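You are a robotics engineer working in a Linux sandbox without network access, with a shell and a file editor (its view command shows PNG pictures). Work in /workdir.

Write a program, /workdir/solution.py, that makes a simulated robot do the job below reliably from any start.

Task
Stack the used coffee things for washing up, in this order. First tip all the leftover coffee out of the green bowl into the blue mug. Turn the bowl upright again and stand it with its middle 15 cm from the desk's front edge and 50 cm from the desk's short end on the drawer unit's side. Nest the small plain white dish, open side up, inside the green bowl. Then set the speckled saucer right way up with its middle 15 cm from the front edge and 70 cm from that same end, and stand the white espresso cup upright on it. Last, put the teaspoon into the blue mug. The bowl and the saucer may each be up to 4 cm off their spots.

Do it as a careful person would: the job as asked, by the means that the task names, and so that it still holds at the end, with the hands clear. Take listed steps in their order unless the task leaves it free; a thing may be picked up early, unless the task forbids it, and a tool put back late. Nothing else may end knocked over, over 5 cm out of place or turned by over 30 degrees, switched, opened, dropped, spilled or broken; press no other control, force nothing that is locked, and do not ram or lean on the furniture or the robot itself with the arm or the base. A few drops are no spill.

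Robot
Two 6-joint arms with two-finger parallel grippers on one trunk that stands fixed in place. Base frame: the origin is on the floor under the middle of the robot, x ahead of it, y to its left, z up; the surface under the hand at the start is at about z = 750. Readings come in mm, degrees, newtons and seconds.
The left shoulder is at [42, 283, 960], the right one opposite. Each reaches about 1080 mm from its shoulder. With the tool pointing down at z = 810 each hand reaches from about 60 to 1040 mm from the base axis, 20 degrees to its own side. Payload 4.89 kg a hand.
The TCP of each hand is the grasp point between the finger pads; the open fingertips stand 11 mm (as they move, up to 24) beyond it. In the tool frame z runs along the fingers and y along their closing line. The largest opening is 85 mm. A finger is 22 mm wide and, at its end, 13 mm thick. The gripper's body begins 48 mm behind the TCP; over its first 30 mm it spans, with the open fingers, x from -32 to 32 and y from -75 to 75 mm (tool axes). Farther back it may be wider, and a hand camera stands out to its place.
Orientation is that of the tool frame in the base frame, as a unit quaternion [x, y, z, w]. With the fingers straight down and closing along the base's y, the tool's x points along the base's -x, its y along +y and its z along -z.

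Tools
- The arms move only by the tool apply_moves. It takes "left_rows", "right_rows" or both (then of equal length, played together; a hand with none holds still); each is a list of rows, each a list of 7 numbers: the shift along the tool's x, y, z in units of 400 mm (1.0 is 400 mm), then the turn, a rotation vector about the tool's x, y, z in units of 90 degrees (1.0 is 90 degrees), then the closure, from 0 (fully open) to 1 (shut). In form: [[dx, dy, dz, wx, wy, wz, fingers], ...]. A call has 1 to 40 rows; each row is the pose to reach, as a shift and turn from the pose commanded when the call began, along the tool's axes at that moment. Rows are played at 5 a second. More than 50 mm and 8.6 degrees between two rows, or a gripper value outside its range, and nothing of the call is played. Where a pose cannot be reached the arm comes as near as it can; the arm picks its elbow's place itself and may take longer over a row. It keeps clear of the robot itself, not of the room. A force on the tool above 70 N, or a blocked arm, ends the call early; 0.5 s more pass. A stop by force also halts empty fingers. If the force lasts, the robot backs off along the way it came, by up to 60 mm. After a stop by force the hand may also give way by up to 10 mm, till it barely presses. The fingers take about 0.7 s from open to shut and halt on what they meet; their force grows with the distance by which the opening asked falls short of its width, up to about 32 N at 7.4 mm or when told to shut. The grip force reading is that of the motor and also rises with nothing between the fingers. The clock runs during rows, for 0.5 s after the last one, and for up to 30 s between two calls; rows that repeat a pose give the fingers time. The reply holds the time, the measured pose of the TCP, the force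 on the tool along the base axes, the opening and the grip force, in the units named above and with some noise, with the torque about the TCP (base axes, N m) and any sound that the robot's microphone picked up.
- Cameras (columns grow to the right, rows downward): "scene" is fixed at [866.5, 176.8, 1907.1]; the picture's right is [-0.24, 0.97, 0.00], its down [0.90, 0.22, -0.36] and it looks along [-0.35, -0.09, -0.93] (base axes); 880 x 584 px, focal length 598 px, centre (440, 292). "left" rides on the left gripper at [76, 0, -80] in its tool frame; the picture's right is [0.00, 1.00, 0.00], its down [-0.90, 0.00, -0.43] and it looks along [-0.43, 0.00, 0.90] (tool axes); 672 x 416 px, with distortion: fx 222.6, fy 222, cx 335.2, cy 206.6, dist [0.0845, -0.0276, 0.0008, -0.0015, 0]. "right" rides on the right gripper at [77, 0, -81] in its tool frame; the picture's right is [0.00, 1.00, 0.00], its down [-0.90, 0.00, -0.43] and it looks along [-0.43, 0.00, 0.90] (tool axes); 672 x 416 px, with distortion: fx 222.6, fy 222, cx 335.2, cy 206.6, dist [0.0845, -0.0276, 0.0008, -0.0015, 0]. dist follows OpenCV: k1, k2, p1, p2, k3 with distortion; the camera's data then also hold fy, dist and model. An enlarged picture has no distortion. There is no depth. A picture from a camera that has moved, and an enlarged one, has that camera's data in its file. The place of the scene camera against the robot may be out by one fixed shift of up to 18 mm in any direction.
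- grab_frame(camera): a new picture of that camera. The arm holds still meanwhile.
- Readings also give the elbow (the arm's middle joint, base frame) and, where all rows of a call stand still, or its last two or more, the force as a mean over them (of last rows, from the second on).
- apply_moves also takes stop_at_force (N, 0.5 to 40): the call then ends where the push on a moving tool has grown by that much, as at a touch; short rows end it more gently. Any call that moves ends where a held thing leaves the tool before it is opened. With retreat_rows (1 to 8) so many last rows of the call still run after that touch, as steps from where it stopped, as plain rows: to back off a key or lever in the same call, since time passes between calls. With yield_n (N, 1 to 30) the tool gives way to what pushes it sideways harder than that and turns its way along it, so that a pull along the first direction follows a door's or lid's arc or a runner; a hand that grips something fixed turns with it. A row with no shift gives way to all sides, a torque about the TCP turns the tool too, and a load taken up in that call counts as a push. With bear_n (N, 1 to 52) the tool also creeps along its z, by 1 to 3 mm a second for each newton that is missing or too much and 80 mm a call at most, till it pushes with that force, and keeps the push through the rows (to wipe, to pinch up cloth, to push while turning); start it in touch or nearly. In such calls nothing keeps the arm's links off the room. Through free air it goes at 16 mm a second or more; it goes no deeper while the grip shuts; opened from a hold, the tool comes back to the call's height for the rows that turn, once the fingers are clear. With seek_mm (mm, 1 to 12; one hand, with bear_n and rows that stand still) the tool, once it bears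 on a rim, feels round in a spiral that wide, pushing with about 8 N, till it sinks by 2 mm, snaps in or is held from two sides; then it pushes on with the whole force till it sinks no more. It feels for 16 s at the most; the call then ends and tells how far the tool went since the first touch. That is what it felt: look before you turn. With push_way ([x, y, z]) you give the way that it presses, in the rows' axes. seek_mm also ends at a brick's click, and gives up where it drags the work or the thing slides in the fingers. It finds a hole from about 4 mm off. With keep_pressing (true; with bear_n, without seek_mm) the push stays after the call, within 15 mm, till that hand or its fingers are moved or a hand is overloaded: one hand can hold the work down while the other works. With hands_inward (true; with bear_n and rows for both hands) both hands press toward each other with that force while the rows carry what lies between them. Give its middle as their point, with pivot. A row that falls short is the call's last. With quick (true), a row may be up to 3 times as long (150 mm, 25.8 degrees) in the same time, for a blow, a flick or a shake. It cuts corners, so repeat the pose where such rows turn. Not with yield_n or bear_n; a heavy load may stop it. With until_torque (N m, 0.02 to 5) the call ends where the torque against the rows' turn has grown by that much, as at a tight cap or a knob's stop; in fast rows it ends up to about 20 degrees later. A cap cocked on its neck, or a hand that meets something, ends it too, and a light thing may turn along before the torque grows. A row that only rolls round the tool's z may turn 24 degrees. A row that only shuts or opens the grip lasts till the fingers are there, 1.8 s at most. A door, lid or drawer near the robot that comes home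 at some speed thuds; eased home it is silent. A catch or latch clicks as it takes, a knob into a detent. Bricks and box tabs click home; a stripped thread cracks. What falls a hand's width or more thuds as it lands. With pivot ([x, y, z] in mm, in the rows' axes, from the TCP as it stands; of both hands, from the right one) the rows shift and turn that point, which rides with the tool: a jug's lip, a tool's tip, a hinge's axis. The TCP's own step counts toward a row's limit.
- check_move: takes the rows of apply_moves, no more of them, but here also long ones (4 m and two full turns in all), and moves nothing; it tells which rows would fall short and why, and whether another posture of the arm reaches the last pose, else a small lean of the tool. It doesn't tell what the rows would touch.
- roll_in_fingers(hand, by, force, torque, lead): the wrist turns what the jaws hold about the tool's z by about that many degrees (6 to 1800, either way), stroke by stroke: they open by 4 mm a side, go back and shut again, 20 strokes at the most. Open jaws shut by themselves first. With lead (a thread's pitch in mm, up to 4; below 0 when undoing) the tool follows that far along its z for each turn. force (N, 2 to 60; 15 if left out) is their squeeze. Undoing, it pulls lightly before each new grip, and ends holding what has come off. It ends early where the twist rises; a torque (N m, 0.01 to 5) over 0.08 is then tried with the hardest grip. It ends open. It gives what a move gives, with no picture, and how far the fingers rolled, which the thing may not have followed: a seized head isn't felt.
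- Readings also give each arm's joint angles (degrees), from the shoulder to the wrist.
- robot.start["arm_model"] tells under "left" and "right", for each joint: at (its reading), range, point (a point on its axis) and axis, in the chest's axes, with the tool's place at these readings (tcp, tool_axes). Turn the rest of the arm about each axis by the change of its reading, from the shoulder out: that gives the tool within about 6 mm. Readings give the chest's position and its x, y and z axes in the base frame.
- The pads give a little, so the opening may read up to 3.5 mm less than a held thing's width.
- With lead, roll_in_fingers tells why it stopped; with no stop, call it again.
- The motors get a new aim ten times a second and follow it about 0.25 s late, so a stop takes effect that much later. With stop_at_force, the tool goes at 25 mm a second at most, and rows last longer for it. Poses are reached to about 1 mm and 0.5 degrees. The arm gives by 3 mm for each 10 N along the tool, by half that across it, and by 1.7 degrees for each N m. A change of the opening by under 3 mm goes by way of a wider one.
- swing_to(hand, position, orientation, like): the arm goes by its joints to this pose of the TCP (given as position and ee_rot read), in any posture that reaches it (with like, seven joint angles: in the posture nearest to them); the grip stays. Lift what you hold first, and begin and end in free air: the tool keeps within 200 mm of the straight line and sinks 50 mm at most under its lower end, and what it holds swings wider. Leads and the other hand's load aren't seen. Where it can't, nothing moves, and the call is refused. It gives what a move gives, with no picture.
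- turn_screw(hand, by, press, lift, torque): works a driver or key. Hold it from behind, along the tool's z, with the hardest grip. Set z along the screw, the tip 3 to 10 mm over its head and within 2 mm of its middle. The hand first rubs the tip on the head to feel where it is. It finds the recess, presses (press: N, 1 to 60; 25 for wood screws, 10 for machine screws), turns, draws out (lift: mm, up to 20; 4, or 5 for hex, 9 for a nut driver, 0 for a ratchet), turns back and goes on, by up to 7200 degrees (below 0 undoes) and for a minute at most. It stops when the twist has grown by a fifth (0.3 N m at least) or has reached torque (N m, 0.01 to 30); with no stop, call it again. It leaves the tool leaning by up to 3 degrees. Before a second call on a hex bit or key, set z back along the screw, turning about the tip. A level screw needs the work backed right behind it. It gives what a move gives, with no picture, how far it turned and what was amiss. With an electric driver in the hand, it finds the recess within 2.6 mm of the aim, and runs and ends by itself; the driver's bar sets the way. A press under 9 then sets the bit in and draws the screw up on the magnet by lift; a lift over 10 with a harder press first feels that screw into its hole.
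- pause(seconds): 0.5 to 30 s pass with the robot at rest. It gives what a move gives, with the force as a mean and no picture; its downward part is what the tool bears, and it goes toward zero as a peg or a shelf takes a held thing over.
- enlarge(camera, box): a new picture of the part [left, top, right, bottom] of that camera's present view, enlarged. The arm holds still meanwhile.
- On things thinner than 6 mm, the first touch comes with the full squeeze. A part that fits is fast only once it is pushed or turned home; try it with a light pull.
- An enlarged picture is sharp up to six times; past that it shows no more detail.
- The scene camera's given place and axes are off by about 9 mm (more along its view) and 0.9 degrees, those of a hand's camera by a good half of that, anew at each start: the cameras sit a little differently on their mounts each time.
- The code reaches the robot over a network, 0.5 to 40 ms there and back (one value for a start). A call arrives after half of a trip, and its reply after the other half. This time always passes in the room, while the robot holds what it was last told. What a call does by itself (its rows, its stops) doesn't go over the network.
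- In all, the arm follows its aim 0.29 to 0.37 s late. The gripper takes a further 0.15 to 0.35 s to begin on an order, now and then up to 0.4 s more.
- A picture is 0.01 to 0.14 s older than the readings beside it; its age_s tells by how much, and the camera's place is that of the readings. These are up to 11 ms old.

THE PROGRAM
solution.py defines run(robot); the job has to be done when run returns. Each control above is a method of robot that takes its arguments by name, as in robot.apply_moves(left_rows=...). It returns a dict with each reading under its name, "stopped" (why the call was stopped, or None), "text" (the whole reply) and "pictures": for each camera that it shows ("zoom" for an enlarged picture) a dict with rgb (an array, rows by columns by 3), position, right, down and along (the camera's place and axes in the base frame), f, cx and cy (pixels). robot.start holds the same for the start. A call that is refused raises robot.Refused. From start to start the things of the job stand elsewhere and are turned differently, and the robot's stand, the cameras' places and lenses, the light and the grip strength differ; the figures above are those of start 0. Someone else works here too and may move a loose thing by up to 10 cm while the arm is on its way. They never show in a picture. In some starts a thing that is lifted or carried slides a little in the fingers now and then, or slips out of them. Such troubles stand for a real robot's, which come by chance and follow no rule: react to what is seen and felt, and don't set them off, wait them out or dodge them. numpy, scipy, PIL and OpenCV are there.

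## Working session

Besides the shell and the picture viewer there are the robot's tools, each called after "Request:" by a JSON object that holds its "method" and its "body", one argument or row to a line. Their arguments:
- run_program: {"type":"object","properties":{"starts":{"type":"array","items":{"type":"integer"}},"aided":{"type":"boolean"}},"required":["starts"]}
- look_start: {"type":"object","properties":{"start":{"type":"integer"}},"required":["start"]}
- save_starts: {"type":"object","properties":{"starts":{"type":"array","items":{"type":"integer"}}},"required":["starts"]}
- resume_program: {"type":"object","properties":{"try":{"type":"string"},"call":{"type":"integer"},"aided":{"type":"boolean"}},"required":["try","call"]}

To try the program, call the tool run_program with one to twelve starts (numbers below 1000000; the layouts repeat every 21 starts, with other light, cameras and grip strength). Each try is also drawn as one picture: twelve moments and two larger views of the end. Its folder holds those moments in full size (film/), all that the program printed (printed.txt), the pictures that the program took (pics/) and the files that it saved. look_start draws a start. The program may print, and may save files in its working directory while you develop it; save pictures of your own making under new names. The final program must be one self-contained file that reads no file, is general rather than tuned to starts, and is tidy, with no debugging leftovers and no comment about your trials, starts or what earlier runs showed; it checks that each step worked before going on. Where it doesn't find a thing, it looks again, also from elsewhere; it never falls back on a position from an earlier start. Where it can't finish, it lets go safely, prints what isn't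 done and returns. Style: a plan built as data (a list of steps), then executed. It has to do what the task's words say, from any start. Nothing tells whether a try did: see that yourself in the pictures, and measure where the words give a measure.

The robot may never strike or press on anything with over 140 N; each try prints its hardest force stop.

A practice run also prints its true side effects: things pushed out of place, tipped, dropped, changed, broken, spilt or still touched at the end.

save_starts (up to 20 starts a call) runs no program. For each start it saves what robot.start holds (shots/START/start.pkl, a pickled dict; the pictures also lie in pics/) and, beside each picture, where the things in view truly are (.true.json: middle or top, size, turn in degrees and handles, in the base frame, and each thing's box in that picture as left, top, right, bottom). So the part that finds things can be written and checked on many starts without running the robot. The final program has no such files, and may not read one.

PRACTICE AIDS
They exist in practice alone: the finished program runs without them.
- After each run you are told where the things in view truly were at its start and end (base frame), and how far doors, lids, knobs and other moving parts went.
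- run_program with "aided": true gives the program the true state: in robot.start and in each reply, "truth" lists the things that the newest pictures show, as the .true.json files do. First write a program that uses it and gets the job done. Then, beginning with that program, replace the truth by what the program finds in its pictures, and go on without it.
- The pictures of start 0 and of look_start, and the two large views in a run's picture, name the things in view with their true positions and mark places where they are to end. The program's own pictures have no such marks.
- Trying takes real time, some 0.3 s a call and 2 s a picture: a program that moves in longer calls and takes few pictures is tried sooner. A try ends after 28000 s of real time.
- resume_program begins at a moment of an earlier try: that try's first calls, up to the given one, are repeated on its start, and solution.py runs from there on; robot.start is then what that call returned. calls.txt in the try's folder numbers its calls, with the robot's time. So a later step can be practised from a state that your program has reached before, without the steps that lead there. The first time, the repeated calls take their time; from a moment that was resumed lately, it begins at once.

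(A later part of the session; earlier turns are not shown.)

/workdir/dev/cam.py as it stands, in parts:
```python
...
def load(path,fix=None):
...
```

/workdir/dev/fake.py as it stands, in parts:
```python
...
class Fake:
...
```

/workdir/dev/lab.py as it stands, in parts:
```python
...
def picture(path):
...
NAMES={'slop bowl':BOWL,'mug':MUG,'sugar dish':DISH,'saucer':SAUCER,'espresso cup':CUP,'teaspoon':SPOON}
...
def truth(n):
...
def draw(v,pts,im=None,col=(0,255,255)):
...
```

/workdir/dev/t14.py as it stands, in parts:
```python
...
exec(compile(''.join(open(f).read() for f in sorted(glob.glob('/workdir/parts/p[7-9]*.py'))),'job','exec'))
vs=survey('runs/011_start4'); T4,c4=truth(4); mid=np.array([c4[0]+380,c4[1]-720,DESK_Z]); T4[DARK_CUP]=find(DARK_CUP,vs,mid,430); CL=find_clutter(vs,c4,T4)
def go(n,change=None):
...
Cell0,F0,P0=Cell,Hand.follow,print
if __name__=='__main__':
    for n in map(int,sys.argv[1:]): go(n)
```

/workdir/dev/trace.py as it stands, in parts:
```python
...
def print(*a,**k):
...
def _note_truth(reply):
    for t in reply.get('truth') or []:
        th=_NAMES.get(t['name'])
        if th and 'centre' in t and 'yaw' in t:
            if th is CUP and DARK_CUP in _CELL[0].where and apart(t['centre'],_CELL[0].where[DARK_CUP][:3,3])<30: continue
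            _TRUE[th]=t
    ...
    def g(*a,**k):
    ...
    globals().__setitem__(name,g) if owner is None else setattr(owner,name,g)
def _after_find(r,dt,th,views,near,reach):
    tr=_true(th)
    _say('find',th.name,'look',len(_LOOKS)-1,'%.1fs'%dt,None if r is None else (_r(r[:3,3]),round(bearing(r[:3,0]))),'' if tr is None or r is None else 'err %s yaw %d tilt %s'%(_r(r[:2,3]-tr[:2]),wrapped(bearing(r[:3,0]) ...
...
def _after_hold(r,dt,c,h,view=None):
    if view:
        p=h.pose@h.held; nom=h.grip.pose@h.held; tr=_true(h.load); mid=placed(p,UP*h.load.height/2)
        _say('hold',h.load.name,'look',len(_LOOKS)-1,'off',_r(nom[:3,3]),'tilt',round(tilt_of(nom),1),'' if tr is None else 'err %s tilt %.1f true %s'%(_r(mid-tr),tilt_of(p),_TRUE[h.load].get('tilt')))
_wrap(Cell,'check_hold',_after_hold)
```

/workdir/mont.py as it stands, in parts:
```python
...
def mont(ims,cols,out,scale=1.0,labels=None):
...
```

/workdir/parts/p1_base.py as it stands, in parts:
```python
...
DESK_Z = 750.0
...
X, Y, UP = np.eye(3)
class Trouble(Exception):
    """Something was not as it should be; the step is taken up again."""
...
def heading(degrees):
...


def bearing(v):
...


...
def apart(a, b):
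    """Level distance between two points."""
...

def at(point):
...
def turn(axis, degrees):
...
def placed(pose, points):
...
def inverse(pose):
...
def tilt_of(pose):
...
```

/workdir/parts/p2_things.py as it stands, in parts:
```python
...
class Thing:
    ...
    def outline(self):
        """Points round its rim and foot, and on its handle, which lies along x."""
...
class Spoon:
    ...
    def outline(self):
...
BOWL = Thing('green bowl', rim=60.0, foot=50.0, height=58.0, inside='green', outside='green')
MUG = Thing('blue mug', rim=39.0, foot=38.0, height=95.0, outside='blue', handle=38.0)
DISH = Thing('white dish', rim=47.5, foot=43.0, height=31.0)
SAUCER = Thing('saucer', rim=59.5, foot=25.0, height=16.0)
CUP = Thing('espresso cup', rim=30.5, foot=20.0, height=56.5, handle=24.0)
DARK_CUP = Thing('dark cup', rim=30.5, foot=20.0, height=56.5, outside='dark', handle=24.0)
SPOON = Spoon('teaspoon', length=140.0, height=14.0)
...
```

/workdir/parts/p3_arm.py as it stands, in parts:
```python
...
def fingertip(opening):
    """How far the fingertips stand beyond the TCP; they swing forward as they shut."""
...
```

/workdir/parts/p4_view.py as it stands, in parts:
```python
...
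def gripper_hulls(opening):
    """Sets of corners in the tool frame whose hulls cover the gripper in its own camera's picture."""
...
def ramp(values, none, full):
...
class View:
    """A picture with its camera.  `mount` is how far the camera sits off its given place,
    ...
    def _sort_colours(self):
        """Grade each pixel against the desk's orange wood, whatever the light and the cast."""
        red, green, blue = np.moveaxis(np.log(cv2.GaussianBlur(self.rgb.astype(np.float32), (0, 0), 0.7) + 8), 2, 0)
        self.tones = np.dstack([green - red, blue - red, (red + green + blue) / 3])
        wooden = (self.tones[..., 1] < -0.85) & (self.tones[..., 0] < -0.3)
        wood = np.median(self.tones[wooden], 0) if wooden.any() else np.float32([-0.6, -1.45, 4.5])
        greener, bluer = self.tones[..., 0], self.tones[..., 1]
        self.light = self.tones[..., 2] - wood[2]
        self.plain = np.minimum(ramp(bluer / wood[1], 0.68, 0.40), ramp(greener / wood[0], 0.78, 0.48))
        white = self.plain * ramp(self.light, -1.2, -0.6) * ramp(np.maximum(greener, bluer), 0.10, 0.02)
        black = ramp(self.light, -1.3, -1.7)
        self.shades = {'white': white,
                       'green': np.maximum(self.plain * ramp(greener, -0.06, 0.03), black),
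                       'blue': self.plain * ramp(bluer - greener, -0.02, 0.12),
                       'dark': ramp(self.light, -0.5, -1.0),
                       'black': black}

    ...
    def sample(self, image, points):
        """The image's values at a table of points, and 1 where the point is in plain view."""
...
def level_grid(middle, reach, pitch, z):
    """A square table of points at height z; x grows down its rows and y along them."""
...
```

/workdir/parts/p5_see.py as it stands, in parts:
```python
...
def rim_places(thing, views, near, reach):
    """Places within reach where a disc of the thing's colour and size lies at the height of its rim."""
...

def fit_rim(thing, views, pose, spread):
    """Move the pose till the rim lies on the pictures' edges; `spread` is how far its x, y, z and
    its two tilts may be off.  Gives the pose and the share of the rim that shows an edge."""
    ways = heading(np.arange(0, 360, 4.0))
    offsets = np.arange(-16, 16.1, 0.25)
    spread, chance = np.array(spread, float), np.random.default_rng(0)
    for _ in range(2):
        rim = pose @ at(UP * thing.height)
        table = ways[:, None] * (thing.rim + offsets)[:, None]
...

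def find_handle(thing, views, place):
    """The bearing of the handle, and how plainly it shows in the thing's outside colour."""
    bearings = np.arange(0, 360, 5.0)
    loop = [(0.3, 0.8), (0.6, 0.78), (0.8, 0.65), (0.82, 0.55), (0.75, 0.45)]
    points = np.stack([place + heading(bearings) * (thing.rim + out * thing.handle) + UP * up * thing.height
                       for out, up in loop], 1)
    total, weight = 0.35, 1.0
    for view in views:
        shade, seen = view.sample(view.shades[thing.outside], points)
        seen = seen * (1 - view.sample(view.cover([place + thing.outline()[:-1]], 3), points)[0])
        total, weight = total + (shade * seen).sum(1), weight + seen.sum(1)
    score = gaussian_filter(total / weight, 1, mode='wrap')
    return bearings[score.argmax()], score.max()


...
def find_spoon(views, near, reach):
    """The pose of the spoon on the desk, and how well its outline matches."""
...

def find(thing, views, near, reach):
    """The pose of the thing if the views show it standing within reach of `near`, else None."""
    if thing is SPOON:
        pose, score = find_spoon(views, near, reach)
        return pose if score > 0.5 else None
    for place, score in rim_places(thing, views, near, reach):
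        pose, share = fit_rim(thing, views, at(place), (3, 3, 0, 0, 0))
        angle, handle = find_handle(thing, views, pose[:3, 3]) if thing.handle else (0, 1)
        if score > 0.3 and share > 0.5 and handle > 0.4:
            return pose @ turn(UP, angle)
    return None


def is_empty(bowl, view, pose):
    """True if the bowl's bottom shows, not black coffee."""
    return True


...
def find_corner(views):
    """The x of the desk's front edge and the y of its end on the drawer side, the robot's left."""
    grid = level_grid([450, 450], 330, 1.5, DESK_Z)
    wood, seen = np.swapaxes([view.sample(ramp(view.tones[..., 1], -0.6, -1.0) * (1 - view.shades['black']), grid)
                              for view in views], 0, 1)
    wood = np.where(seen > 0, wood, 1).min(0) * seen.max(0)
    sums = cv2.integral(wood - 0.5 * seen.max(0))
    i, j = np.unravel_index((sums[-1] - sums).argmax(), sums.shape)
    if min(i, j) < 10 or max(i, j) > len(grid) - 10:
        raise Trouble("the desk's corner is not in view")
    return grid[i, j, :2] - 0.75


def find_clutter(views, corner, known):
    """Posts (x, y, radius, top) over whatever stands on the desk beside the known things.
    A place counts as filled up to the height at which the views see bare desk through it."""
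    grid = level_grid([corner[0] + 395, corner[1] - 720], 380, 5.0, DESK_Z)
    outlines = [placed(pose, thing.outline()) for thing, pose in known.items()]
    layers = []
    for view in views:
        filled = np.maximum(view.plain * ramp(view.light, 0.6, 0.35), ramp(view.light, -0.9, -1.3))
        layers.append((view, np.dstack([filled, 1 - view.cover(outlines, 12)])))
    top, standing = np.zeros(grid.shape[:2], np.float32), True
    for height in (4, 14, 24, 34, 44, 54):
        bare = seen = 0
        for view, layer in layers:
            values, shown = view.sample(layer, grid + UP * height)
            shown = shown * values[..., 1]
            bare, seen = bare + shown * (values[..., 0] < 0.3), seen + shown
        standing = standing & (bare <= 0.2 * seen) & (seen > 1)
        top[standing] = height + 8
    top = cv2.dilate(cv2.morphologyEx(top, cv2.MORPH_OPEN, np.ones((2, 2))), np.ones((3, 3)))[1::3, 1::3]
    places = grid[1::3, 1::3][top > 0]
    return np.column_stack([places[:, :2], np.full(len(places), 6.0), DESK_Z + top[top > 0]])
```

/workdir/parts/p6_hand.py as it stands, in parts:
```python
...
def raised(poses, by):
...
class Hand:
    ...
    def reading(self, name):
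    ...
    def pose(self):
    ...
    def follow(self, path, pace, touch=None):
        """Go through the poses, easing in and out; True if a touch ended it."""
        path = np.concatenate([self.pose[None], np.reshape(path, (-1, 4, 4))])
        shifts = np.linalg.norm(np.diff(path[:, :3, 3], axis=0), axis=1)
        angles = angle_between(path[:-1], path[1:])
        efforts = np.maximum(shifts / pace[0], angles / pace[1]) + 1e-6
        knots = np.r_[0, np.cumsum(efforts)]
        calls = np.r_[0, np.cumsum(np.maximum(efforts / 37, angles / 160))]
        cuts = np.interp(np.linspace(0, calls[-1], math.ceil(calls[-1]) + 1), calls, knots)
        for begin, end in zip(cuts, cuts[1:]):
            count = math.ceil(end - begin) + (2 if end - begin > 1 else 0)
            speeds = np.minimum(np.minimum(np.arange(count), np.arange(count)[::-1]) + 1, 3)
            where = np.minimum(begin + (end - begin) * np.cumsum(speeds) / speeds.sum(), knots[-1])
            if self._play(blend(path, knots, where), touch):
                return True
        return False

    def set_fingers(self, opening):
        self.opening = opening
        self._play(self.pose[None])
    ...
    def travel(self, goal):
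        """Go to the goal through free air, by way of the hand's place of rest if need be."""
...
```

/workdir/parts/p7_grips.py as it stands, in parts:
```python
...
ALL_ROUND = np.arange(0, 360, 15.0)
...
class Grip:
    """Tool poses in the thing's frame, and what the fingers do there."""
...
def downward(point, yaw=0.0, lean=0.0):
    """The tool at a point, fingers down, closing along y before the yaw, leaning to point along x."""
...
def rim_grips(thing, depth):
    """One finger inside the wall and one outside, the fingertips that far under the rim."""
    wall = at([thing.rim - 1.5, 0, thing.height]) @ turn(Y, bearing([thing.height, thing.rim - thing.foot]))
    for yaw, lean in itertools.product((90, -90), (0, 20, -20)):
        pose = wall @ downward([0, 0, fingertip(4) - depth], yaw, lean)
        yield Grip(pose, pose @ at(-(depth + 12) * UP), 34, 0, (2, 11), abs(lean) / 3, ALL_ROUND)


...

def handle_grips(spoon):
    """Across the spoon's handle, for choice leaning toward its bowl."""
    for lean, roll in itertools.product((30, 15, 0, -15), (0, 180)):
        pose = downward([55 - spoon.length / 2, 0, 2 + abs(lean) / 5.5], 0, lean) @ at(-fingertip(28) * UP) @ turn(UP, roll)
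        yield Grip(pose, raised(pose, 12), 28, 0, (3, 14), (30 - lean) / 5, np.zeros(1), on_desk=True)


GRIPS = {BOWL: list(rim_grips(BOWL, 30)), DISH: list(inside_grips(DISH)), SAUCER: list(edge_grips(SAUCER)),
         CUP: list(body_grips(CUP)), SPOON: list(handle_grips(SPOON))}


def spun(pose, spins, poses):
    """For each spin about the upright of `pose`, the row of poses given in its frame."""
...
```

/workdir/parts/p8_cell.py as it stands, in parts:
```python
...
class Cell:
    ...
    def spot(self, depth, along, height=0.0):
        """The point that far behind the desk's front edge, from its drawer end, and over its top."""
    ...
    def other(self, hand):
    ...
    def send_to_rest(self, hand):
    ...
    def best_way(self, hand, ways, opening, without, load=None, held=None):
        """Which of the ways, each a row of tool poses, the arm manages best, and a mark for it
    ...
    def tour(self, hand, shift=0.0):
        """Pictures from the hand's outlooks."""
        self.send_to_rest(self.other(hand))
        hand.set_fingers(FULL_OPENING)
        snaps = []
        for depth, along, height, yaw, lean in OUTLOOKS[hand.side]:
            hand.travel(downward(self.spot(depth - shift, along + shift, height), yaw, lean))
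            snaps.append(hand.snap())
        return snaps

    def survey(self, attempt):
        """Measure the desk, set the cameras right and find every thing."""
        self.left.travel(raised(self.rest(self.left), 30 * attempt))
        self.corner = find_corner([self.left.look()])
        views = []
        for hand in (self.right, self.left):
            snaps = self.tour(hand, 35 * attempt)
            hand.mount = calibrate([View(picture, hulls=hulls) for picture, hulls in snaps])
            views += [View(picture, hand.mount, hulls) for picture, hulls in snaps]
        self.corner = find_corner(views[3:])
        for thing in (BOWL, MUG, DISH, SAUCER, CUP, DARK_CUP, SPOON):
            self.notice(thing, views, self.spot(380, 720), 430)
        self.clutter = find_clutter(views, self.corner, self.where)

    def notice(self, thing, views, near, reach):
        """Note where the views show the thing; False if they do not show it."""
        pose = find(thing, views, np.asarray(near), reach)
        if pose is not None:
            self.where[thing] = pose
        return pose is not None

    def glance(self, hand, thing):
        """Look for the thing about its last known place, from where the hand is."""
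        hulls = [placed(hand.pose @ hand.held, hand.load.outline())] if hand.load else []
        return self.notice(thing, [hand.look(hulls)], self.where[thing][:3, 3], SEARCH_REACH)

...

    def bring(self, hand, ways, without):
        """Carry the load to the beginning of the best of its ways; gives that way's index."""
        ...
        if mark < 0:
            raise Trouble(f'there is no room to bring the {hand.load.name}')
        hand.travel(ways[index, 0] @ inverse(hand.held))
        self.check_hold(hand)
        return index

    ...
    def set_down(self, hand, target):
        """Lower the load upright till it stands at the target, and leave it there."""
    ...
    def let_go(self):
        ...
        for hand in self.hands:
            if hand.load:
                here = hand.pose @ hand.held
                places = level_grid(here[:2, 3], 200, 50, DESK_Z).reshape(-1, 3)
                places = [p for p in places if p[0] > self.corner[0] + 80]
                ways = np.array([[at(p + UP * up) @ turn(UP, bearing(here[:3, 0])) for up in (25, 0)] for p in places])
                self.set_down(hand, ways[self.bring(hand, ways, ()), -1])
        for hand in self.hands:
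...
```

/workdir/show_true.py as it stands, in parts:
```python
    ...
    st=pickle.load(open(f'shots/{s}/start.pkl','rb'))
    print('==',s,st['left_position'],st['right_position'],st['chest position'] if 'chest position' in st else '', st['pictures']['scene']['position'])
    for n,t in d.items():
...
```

```bash
cd /workdir; cut -c1-190 runs/012_start4/trace.txt
```

```text
   2.2     l apply 7 [390.0, 351.0, 1100.0] w 85.3 ff 0.3 F [0.6, 0.8, 0.0] 
   2.2 corner [344.2, 650.2]
   3.2     r apply 1 [497.0, -259.0, 1204.0] w 85.3 ff 0.2 F [0.6, -0.5, -0.4] 
   5.1     r apply 6 [474.0, -250.0, 1080.0] w 85.3 ff 0.0 F [0.6, -0.8, -0.2] 
   8.4     r apply 13 [734.0, -149.0, 1060.0] w 85.3 ff 0.1 F [0.5, 0.3, -0.5] 
  12.2     r apply 15 [684.0, -70.0, 1040.0] w 85.3 ff 0.1 F [-0.4, 0.6, -1.0] 
  12.2 mount [-3.94, -3.28, -8.34, -0.18, -0.35, 0.16]
  18.7     r apply 18 [330.0, -560.0, 1118.0] w 85.3 ff 0.0 F [-0.3, 0.9, 0.6] 
  19.5     l apply 1 [390.0, 350.0, 1100.0] w 85.3 ff 0.1 F [-0.3, 0.6, -0.9] 
  21.0     l apply 4 [425.0, 320.0, 1101.0] w 85.3 ff 0.1 F [-0.2, -0.7, -1.0] 
  24.3     l apply 13 [734.0, 30.0, 1060.0] w 85.3 ff 0.0 F [0.0, 0.4, -0.1] 
  28.1     l apply 15 [685.0, 130.0, 1038.0] w 85.3 ff 0.0 F [-0.3, -0.3, 0.0] 
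  28.1 mount [3.45, 2.57, 6.32, 0.15, 0.24, -0.59]
  28.1 corner [348.8, 650.2]
  28.1 find green bowl look 6 1.5s ([669.7, 53.3, 750.0], 0) err [-0.3, -1.7] yaw 90 tilt 0
  28.1 find blue mug look 6 1.4s ([484.1, -253.1, 750.0], -75) err [-1.0, -1.5] yaw 0 tilt 0
  28.1 find white dish look 6 1.1s ([882.7, 208.5, 750.0], 0) err [-2.3, -1.5] yaw 90 tilt 0
  28.1 find saucer look 6 1.3s ([794.4, -76.0, 750.0], 0) err [-0.6, -1.0] yaw 90 tilt 0
  28.1 find espresso cup look 6 1.4s ([919.4, -141.7, 750.0], -130) err [-6.9, -95.8] yaw 29 tilt 0
  28.1 find dark cup look 6 1.5s ([1009.2, -377.8, 750.0], -85) 
  28.1 find teaspoon look 6 6.6s ([916.7, 47.5, 750.0], 168) err [0.7, -1.5] yaw 0 tilt 0
  28.1 grip green bowl right # 0 spin 285.0 0.6s
  49.0     l apply 12 [390.0, 351.0, 1099.0] w 85.3 ff 0.1 F [-0.3, 0.5, 1.3] 
  53.7     r apply 19 [689.0, -18.0, 923.0] w 34.4 ff 0.1 F [-0.4, 0.0, 0.2] 
  53.7 find green bowl look 7 0.1s ([669.1, 54.3, 750.0], 0) err [-0.9, -0.7] yaw 90 tilt 0
  55.7     r apply 6 [687.0, -8.0, 844.0] w 34.4 ff 0.1 F [1.1, -0.4, -0.5] 
  58.2     r apply 7 [684.0, -2.0, 802.0] w 34.4 ff 0.1 F [-1.3, 0.7, -0.2] 
  59.9     r apply 1 [684.0, -2.0, 802.0] w 2.7 ff 19.0 F [0.4, -0.2, 0.1] 
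  61.5     r apply 5 [684.0, -2.0, 827.0] w 2.7 ff 19.4 F [0.0, 0.4, -1.4] 
  61.5 hold green bowl look 8 off [-3.3, -1.0, 1.6] tilt 2.7 err [-1.0, 0.8, -0.7] tilt 2.3 true 1
  67.6     r apply 24 [443.0, -412.0, 914.0] w 2.7 ff 19.1 F [0.2, -1.3, -0.7] 
  70.5     r apply 11 [458.0, -363.0, 974.0] w 2.7 ff 19.3 F [0.5, -0.5, -0.9] 
  70.5 hold green bowl look 9 off [-2.9, 0.6, 2.8] tilt 2.1 err [-0.2, 2.1, -0.7] tilt 41.9 true 41
  70.5 find blue mug look 10 0.1s None 
  73.7     r apply 11 [442.0, -412.0, 914.0] w 2.7 ff 19.2 F [0.0, 0.6, -0.9] 
  78.4     l apply 18 [474.0, -237.0, 951.0] w 85.3 ff 0.0 F [0.1, -0.5, 0.4] 
  78.4 find blue mug look 11 0.4s None 
  79.7     l apply 1 [474.0, -236.0, 951.0] w 85.3 ff 0.0 F [0.4, 0.4, 0.0] 
  83.9     l apply 16 [406.0, 296.0, 1101.0] w 85.3 ff 0.0 F [0.2, -0.6, -0.4] 
  87.4     l apply 13 [713.0, 5.0, 1058.0] w 85.3 ff 0.1 F [-0.1, 0.2, 0.3] 
  91.3     l apply 15 [665.0, 106.0, 1040.0] w 85.3 ff 0.0 F [0.3, 0.4, 0.0] 
  91.3 find blue mug look 14 1.1s None 
  95.9     l apply 12 [389.0, 350.0, 1100.0] w 85.3 ff 0.1 F [-0.1, 0.9, -0.6] 
  95.9 find blue mug look 14 0.4s ([479.7, -257.1, 750.0], -75) err [-5.4, -5.5] yaw 0 tilt 0
  95.9 >>> tip the coffee out of the green bowl into the blue mug: the blue mug is not where it was
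  97.4     r pause 0 [442.0, -412.0, 914.0] w 2.7 ff 18.7 F [0.1, 0.1, -1.2] 
  98.4     r pause 0 [442.0, -412.0, 914.0] w 2.7 ff 18.5 F [0.7, 0.1, -1.3] 
  98.4 hold green bowl look 15 off [0.1, -0.4, 5.1] tilt 2.7 err [-0.9, 0.4, 2.5] tilt 2.4 true 2
  99.7     r apply 1 [439.0, -416.0, 908.0] w 2.7 ff 19.5 F [0.0, -0.1, -1.2] 
 102.6     r apply 11 [451.0, -373.0, 967.0] w 2.7 ff 19.0 F [0.3, -0.5, -1.3] 
 102.6 hold green bowl look 16 off [-0.5, -0.6, 4.6] tilt 1.6 err [-0.4, 1.5, 1.6] tilt 38.1 true 36
 102.6 find blue mug look 17 0.1s None 
 105.7     r apply 11 [440.0, -415.0, 911.0] w 2.7 ff 19.3 F [1.0, 0.0, -1.5] 
 110.4     l apply 18 [471.0, -240.0, 951.0] w 85.3 ff 0.1 F [-0.1, -0.3, 0.0] 
 110.4 find blue mug look 18 0.3s ([484.6, -253.6, 750.0], -75) err [-0.5, -2.0] yaw 0 tilt 0
 110.4 >>> tip the coffee out of the green bowl into the blue mug: the blue mug is not where it was
 111.8     r pause 0 [440.0, -415.0, 911.0] w 2.7 ff 19.6 F [0.0, 0.3, -1.3] 
 112.8     r pause 0 [440.0, -415.0, 911.0] w 2.7 ff 19.9 F [0.6, 0.3, -1.3] 
 112.8 hold green bowl look 19 off [2.0, -1.8, 5.0] tilt 1.1 err [-2.3, -2.1, 2.6] tilt 0.6 true 2
 114.1     r apply 1 [445.0, -409.0, 911.0] w 2.7 ff 19.5 F [-0.5, -0.1, -0.7] 
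 116.8     r apply 11 [456.0, -374.0, 962.0] w 2.7 ff 19.4 F [-1.2, 1.0, -1.3] 
 116.8 hold green bowl look 20 off [4.4, -2.0, 6.3] tilt 1.1 err [-1.5, -1.3, 5.8] tilt 35.2 true 33
 116.8 find blue mug look 21 0.2s None 
 118.2     r apply 12 [455.0, -374.0, 962.0] w 2.7 ff 19.1 F [0.8, 0.5, -1.2] 
 120.1     l apply 5 [480.0, -234.0, 950.0] w 85.3 ff 0.0 F [-0.6, -0.1, -0.1] 
 120.1 find blue mug look 22 0.4s None 
 121.4     l apply 1 [480.0, -234.0, 950.0] w 85.3 ff 0.0 F [-0.2, -0.9, -0.7] 
 125.6     l apply 16 [405.0, 296.0, 1098.0] w 85.3 ff 0.0 F [0.2, -0.7, 0.1] 
 129.2     l apply 13 [715.0, 7.0, 1058.0] w 85.3 ff 0.1 F [0.3, -0.7, -0.1] 
 133.1     l apply 15 [663.0, 105.0, 1042.0] w 85.3 ff 0.2 F [-0.8, 0.9, -0.9] 
 133.1 find blue mug look 25 1.4s None 
 138.1     l apply 12 [392.0, 351.0, 1101.0] w 85.3 ff 0.1 F [0.2, 0.7, 0.3] 
 138.1 find blue mug look 25 0.5s None 
 138.1 >>> tip the coffee out of the green bowl into the blue mug: the blue mug is nowhere to be seen
 139.7     r pause 0 [455.0, -374.0, 962.0] w 2.7 ff 19.6 F [0.3, -0.6, -1.9] 
 140.7     r pause 0 [455.0, -374.0, 962.0] w 2.7 ff 19.0 F [0.1, 0.6, -0.8] 
 144.9     r apply 13 [594.0, -359.0, 822.0] w 2.7 ff 19.4 F [0.4, 0.5, -1.0] 
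 145.8     r apply 1 [594.0, -358.0, 821.0] w 2.7 ff 19.5 F [0.4, 0.3, -1.2] 
 147.0     r apply 6 [594.0, -358.0, 814.0] w 2.7 ff 19.3 F [0.3, 0.0, 0.4] stopped in row 3 (right hand): the force on the tool changed by as much as was asked; the commanded pose now l
 148.5     r apply 1 [594.0, -358.0, 814.0] w 33.6 ff 0.0 F [-0.5, 0.3, -0.1] 
 150.6     r apply 7 [592.0, -365.0, 856.0] w 33.6 ff 0.0 F [-1.2, -0.3, -0.2] 
 152.4     r apply 6 [588.0, -372.0, 935.0] w 33.6 ff 0.1 F [0.5, 0.2, -0.5] 
 155.7     r apply 12 [330.0, -558.0, 1121.0] w 33.6 ff 0.1 F [-0.4, 0.0, 0.5] 
 155.7 >>> NOT DONE: tip the coffee out of the green bowl into the blue mug
 155.7 >>> NOT DONE: stand the green bowl 15 cm from the front edge and 50 cm from the end
 155.7 >>> NOT DONE: stand the white dish in the green bowl
 155.7 >>> NOT DONE: stand the saucer 15 cm from the front edge and 70 cm from the end
 155.7 >>> NOT DONE: stand the espresso cup in the saucer
 155.7 >>> NOT DONE: put the teaspoon into the blue mug
```

```bash
cd /workdir; cat >> dev/lab.py <<'E'
BYNAME={t.name:t for t in (BOWL,MUG,DISH,SAUCER,CUP,DARK_CUP,SPOON)}
def looks(d):
    L=pickle.load(open(d+'/looks.pkl','rb')); files=[f[:-4] for f in sorted(glob.glob(d+'/pics/*.png')) if ('left' in f or 'right' in f) and '/000_' not in f]
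    m={}
    for l in L: m[l['side']]=l['mount']
    for l,f in zip(L,files): l['path']=f; l['mount']=m[l['side']]
    return L
def lview(l,hide_load=False):
    h=[placed(l['tool'],h) for h in gripper_hulls(l['width'])]
    if hide_load and l['load']: h.append(placed(l['tool']@l['held'],BYNAME[l['load']].outline()))
    return View(picture(l['path']),l['mount'],h)
def ltruth(l,th):
    c=[t for t in l['truth'] or [] if NAMES.get(t['name']) is th and 'yaw' in t and 'foot_top_z' in t]
    if th is CUP and len(c)>1: c.sort(key=lambda t:-apart(t['centre'],l['where']['dark cup'][:3,3]) if 'dark cup' in l['where'] else 0)
    return c[0] if c else None
def shown(l,things=()):
    v=lview(l); im=v.rgb[...,::-1].copy(); im[v.free==0,0]=np.minimum(im[v.free==0,0],200)+40
    if l['load']: draw(v,placed(l['tool']@l['held'],BYNAME[l['load']].outline()[:16]),im,(255,255,0))
    for th in things:
        if th.name in l['where']: draw(v,placed(l['where'][th.name],th.outline()[:16]),im)
    return im
def sheet(d,idx,things=(),cols=3,scale=0.75,out='v/a.png'):
    L=looks(d); mont([shown(L[i],things) for i in idx],cols,out,scale,[str(i) for i in idx])
E
python - <<'E'
exec(open('/workdir/dev/lab.py').read())
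d='runs/012_start4'; sheet(d,[7,8,10,11,19,21],[MUG])
L=looks(d); vs=[lview(l) for l in L[1:7]]; T,c=truth(4); mid=np.array([c[0]+380,c[1]-720,DESK_Z])
for pl,sc in rim_places(DARK_CUP,vs,mid,430): print(pl,sc,fit_rim(DARK_CUP,vs,at(pl),(3,3,0,0,0))[1],find_handle(DARK_CUP,vs,pl),find_handle(CUP,vs,pl))
for i in (10,11,21):
    v=[lview(L[i],True)]
    for pl,sc in rim_places(MUG,v,T[MUG][:3,3],130)[:1]: print(i,pl,sc,fit_rim(MUG,v,at(pl),(3,3,0,0,0))[1],find_handle(MUG,v,pl))
P=find_clutter(vs,c,T); print(P[np.hypot(P[:,0]-665,P[:,1]+220)<90].round())
E
```

```text
[924. -48. 750.] 0.8026592 1.0 (np.float64(250.0), np.float32(0.32660806)) (np.float64(200.0), np.float32(0.21559942))
[ 918. -142.  750.] 0.5523875 0.9445983379501385 (np.float64(105.0), np.float32(0.27784386)) (np.float64(230.0), np.float32(0.7921561))
[1010. -378.  750.] 0.4017235 0.6910569105691057 (np.float64(270.0), np.float32(0.7967776)) (np.float64(305.0), np.float32(0.35))
10 [ 483.08243814 -253.6474093   750.        ] 0.45623922 1.0 (np.float64(70.0), np.float32(0.35))
11 [ 485.08243814 -253.6474093   750.        ] 0.8339468 1.0 (np.float64(285.0), np.float32(0.33903885))
21 [ 485.08243814 -253.6474093   750.        ] 0.46897292 1.0 (np.float64(85.0), np.float32(0.35))
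[[ 640. -250.    6.  782.]
 [ 640. -235.    6.  782.]
 [ 640. -220.    6.  802.]
 [ 640. -205.    6.  772.]
 [ 640. -190.    6.  802.]
 [ 640. -175.    6.  782.]
 [ 655. -265.    6.  772.]
 [ 655. -250.    6.  782.]
 [ 655. -235.    6.  792.]
 [ 655. -220.    6.  812.]
 [ 655. -205.    6.  812.]
 [ 655. -190.    6.  812.]
 [ 655. -175.    6.  812.]
 [ 670. -265.    6.  772.]
 [ 670. -250.    6.  782.]
 [ 670. -235.    6.  792.]
 [ 670. -220.    6.  812.]
 [ 670. -205.    6.  812.]
 [ 670. -190.    6.  812.]
 [ 670. -175.    6.  812.]
 [ 685. -265.    6.  772.]
 [ 685. -250.    6.  782.]
 [ 685. -235.    6.  792.]
 [ 685. -220.    6.  792.]
 [ 685. -205.    6.  792.]
 [ 685. -190.    6.  792.]
 [ 685. -175.    6.  792.]
 [ 700. -265.    6.  772.]
 [ 700. -250.    6.  772.]
 [ 700. -235.    6.  772.]
 [ 700. -220.    6.  772.]
 [ 700. -205.    6.  772.]
 [ 700. -190.    6.  782.]
 [ 700. -175.    6.  782.]
 [ 745. -190.    6.  762.]]
```

View /workdir/v/a.png

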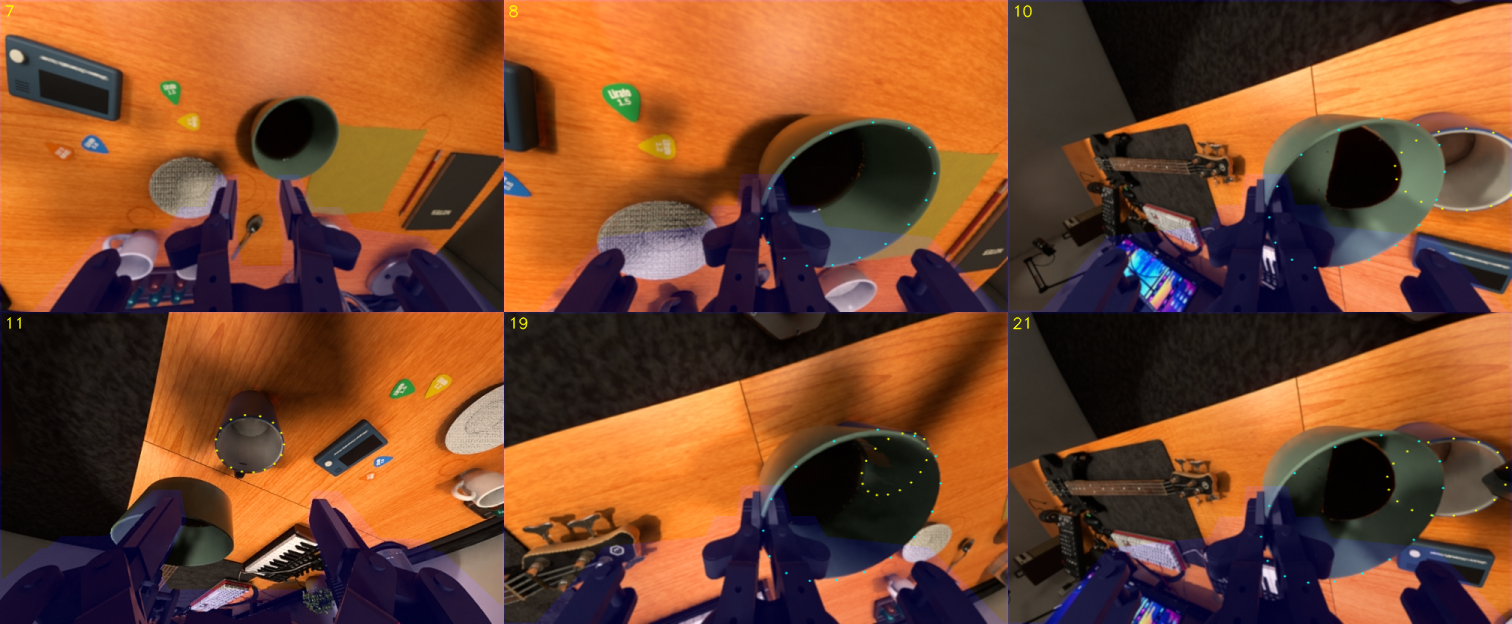

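```bash
cd /workdir; python - <<'E'
exec(open('/workdir/dev/t14.py').read().replace("if __name__=='__main__':","if 0:"))
L=looks('runs/012_start4'); l=L[21]
f=fake.Fake(4); c=Cell0(f); c.corner=l['corner']; c.where={BYNAME[k]:v for k,v in l['where'].items()}; c.clutter=CL
h=c.right; c.readings['right_position']=l['tool'][:3,3]; c.readings['right_ee_rot']=Rotation.from_matrix(l['tool'][:3,:3]).as_quat(); h.load=BOWL; h.held=l['held']; h.grip=GRIPS[BOWL][0]
here=h.pose@h.held
for p in ([611,-306],[620,-300],[470,-120],[520,-100],[600,-400]):
    w=np.array([[at([*p,DESK_Z+up])@turn(UP,bearing(here[:3,0])) for up in (25,0)]])
    print(p,c.best_way(h,w@inverse(h.held),34,(),BOWL,h.held))
print(here[:3,3])
for l in L:
    for t in l['truth']:
        if t['name']=='espresso cup': s=(t['centre'],t.get('size'),t.get('yaw'))
        else: continue
        if s[0][1]>-100: last=s
print(last)
E
grep -h -A12 '"espresso cup"' shots/*/pics/*.true.json | head -0; python - <<'E'
import json,glob
for f in sorted(glob.glob('/workdir/runs/012_start4/pics/*.json'))[:0]: print(f)
E
```

```text
[611, -306] (np.int64(0), np.float64(-506.1518505585306))
[620, -300] (np.int64(0), np.float64(-501.3616266971491))
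[470, -120] (np.int64(0), np.float64(-506.60054817876977))
[520, -100] (np.int64(0), np.float64(-518.7415704899606))
[600, -400] (np.int64(0), np.float64(-512.0))
[ 457.22900218 -356.18672558  894.11483543]
([915.0, -50.0, 778.0], [84.0, 60.0, 56.0], -160.0)
```

```bash
cd /workdir; python - <<'E'
def sub(f,a,b,n=1):
    s=open(f).read(); assert a in s,(f,a); open(f,'w').write(s.replace(a,b))
def between(f,a,b,new):
    s=open(f).read(); i=s.index(a); j=s.index(b,i); open(f,'w').write(s[:i]+new+s[j:])
P='parts/'
sub(P+'p4_view.py',"'dark': ramp(self.light, -0.5, -1.0),","'dark': ramp(self.light, 0, -0.3) * ramp(greener / wood[0], 0.95, 0.65),")
between(P+'p5_see.py','def fit_rim(','def find_handle(','''def fit_rim(thing, views, pose, axes, play):
    """Move the pose till the rim lies on the pictures' edges.  `play` is how far it is likely to
    shift along and turn about the given axes.  Gives the pose and the share of the rim that shows."""
    def moved(amounts):
        return axes @ at(amounts[:3]) @ turn(amounts[3:], 1) @ inverse(axes) @ pose

    ways = heading(np.arange(0, 360, 4.0))
    offsets = np.arange(-16, 16.1, 0.25)
    circle = ways * thing.rim + UP * thing.height
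    chance, total = np.random.default_rng(0), np.zeros(6)
    for _ in range(2):
        now = moved(total * play)
        drifts = np.array([placed(inverse(now) @ moved(total * play + step), circle) - circle for step in np.eye(6)])
        table = placed(now, circle[:, None] + ways[:, None] * offsets[:, None])
        edges, slopes = [], []
        for view in views:
            tones, seen = view.sample(view.tones, table)
            eye = placed(inverse(now), view.eye) - UP * thing.height
            blur = max(0.5, 0.6 * np.linalg.norm(eye) / view.focal[0]) / 0.25
            steps = np.gradient(gaussian_filter(tones, (0.7, blur, 0), mode=('wrap', 'nearest', 'nearest')), axis=1)
            edge = np.linalg.norm(steps * [1, 1, 0.4], axis=-1) * blur
            shown = seen[:, 40:-40].min(1) > 0
            edges.append((edge / (edge + 0.06) * seen)[shown])
            outward = ways + np.outer((thing.rim - ways @ eye) / eye[2], UP)
            slopes.append((np.sum(drifts * outward, -1).T * play)[shown])
        edges, slopes = np.vstack(edges), np.vstack(slopes)
        if len(edges) < 25:
            return pose, 0.0

        def strengths(moves):
            index = np.clip(np.rint((moves @ slopes.T - offsets[0]) / 0.25).astype(int), 0, len(offsets) - 1)
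            return edges[np.arange(len(edges)), index]

        best = np.zeros(6)
        for shrink in 0.6 ** np.arange(8):
            moves = np.vstack([best, best + chance.normal(size=(900, 6)) * shrink])
            best = moves[np.argmax(strengths(moves).mean(1) - 0.005 * np.sum((total + moves) ** 2, 1))]
        total = total + best
    return moved(total * play), np.mean(strengths(best[None]) > 0.3)


''')
between(P+'p5_see.py','def find(thing','def is_empty(','''def find(thing, views, expected, reach):
    """The pose of the thing if the views show it within reach of where it is expected, else None.
    The two cups are told apart by their handles."""
    near = expected[:3, 3]
    if thing is SPOON:
        pose, score = find_spoon(views, near, reach)
        return pose if score > 0.5 else None
    for place, score in rim_places(thing, views, near, reach):
        pose, share = fit_rim(thing, views, at(place), at(place), np.array([3, 3, 0, 0, 0, 0]))
        if score < 0.3 or share < 0.6:
            continue
        angle, plainly = find_handle(thing, views, pose[:3, 3]) if thing.handle else (0, 0)
        if plainly > 0.47:
            return pose @ turn(UP, angle)
        if thing not in (CUP, DARK_CUP) or apart(place, near) < 15:
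            return pose @ turn(UP, bearing(expected[:3, 0]))
    return None


''')
sub(P+'p5_see.py',"np.full(len(places), 6.0)","np.full(len(places), 9.0)")
sub(P+'p5_see.py',"if min(i, j)","if min(i, j)")
sub(P+'p6_hand.py','''                return True
        return False
''','''                return True
        if np.linalg.norm(self.pose[:3, 3] - path[-1, :3, 3]) > 7 + shifts.sum() / 80:
            raise Trouble(f'the {self.side} hand fell short of its aim')
        return False
''')
between(P+'p7_grips.py','def handle_grips(','GRIPS =','''def handle_grips(spoon):
    """Across the spoon's handle, for choice near its end and leaning toward its bowl."""
    for from_end, lean, cant, roll in itertools.product((52, 70), (30, 15, 0, -15, -30), (0, 8, -8), (0, 180)):
        tips = at([from_end - spoon.length / 2, 0, 2 + abs(lean) / 5.5 + abs(cant) / 3]) @ turn(X, cant)
        pose = tips @ downward([0, 0, 0], 0, lean) @ at(-fingertip(24) * UP) @ turn(UP, roll)
        cost = (30 - lean) / 8 + abs(cant) + (from_end - 52) / 3
        yield Grip(pose, raised(pose, 12), 24, 0, (2, 14), cost, np.zeros(1), on_desk=True)


''')
sub(P+'p7_grips.py',"34, 0, (2, 11)","34, 0, (0.8, 11)")
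f=P+'p8_cell.py'
sub(f,"self.notice(thing, views, self.spot(380, 720), 430)","self.notice(thing, views, self.spot(380, 720), 430)")
between(f,"    def notice(","    def glance(",'''    def notice(self, thing, views, near, reach):
        """Note where the views show the thing; False if they do not show it."""
        facing = bearing(self.where[thing][:3, 0]) if thing in self.where else 0
        pose = find(thing, views, at(near) @ turn(UP, facing), reach)
        if pose is not None:
            self.where[thing] = pose
        return pose is not None

''')
between(f,"        if view:\n","    def bring(",'''        if view:
            pinch = hand.pose @ at(UP * (fingertip(hand.reading('width')) - 10))
            pose, share = fit_rim(thing, [view], hand.pose @ hand.held, pinch, np.array([1.5, 0.7, 3, 1.2, 4, 0.3]))
            if share > 0.6:
                hand.held = inverse(hand.pose) @ pose

''')
sub(f,"        hand.travel(ways[index, 0] @ inverse(hand.held))","        self.send_to_rest(self.other(hand))\n        hand.travel(ways[index, 0] @ inverse(hand.held))")
between(f,"                here = hand.pose @ hand.held\n","                self.set_down(hand, ways",'''                places = level_grid(self.spot(260, 650), 160, 80, DESK_Z).reshape(-1, 3)
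                ways = np.concatenate([spun(at(place), ALL_ROUND[::3], [at(28 * UP), np.eye(4)]) for place in places])
''')
sub('dev/trace.py',"def _after_find(r,dt,th,views,near,reach):","def _after_find(r,dt,th,*a):")
sub('dev/trace.py',"if th is CUP and DARK_CUP in _CELL[0].where and apart(t['centre'],_CELL[0].where[DARK_CUP][:3,3])<30: continue","if th is CUP and _CELL[0].corner is not None and apart(t['centre'],_CELL[0].spot(565,700))<15: continue")
sub('dev/t14.py',"find(DARK_CUP,vs,mid,430)","find(DARK_CUP,vs,at(mid),430)")
E
cat > dev/t15.py <<'E'
exec(open('/workdir/dev/lab.py').read()); exec(open('parts/p7_grips.py').read())
d='runs/012_start4'; L=looks(d); vs=[lview(l) for l in L[1:7]]; T,c=truth(4); mid=np.array([c[0]+380,c[1]-720,DESK_Z])
for pl,sc in rim_places(DARK_CUP,vs,mid,430): print(pl,sc,find_handle(DARK_CUP,vs,pl),find_handle(CUP,vs,pl))
for i in (10,11,17,21): print((find(MUG,[lview(L[i],True)],T[MUG],130)-T[MUG])[:2,3])
for i in (8,9,15,16,19,20):
    l=L[i]; g=GRIPS[BOWL][0]; t=ltruth(l,BOWL)
    p,sh=fit_rim(BOWL,[lview(l)],l['tool']@inverse(g.pose),l['tool']@at(UP*14),np.array([1.5, 0.7, 3, 1.2, 4, 0.3]))
    print(i,(g.pose@inverse(l['tool'])@p)[:3,3].round(1),round(sh,2),(placed(p,UP*29)-t['centre']).round(1),(placed(l['tool']@inverse(g.pose),UP*29)-t['centre']).round(1),round(tilt_of(p),1),t['tilt'])
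E
python dev/t15.py; python dev/t14.py 14 16
```

```text
[924. -48. 750.] 0.8026592 (np.float64(200.0), np.float32(0.36184955)) (np.float64(200.0), np.float32(0.21559942))
[ 918. -142.  750.] 0.5523875 (np.float64(320.0), np.float32(0.13575202)) (np.float64(230.0), np.float32(0.7921561))
[1010. -378.  750.] 0.4017235 (np.float64(275.0), np.float32(0.65751773)) (np.float64(305.0), np.float32(0.35))
[-1.1358946  -0.14334502]
[-0.72712329 -1.77268408]
[-0.45715966  0.94826169]
[-0.34889229  1.06981649]
8 [-0.8 -1.   3.5] 1.0 [-0.7 -1.1  1.2] [ 0.9 -0.7 -2.2] 1.5 1
9 [-0.  -0.9  4.5] 1.0 [-1.1  1.4  2.5] [-0.9 -1.7 -1. ] 42.2 41
15 [-0.7 -1.1  3.4] 1.0 [-1.4 -0.4  0.9] [ 0.2 -0.7 -2.6] 1.0 2
16 [-0.5 -1.9  4.4] 1.0 [-0.8  1.   1.8] [-0.1 -1.9 -1.7] 37.1 36
19 [-0.4 -0.7  3.4] 1.0 [-0.9 -0.3  1. ] [ 0.4 -0.5 -2.5] 1.0 2
20 [-0.1 -0.3  3.4] 1.0 [-0.  -0.2  1.2] [-0.3 -1.8 -1.8] 34.0 33Traceback (most recent call last):
  File "/workdir/dev/t14.py", line 4, in <module>
    vs=survey('runs/011_start4'); T4,c4=truth(4); mid=np.array([c4[0]+380,c4[1]-720,DESK_Z]); T4[DARK_CUP]=find(DARK_CUP,vs,at(mid),430); CL=find_clutter(vs,c4,T4)
                                                                                                                                             ~~~~~~~~~~~~^^^^^^^^^^
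  File "parts", line 616, in find_clutter
  File "parts", line 71, in placed
TypeError: 'NoneType' object is not subscriptable
```

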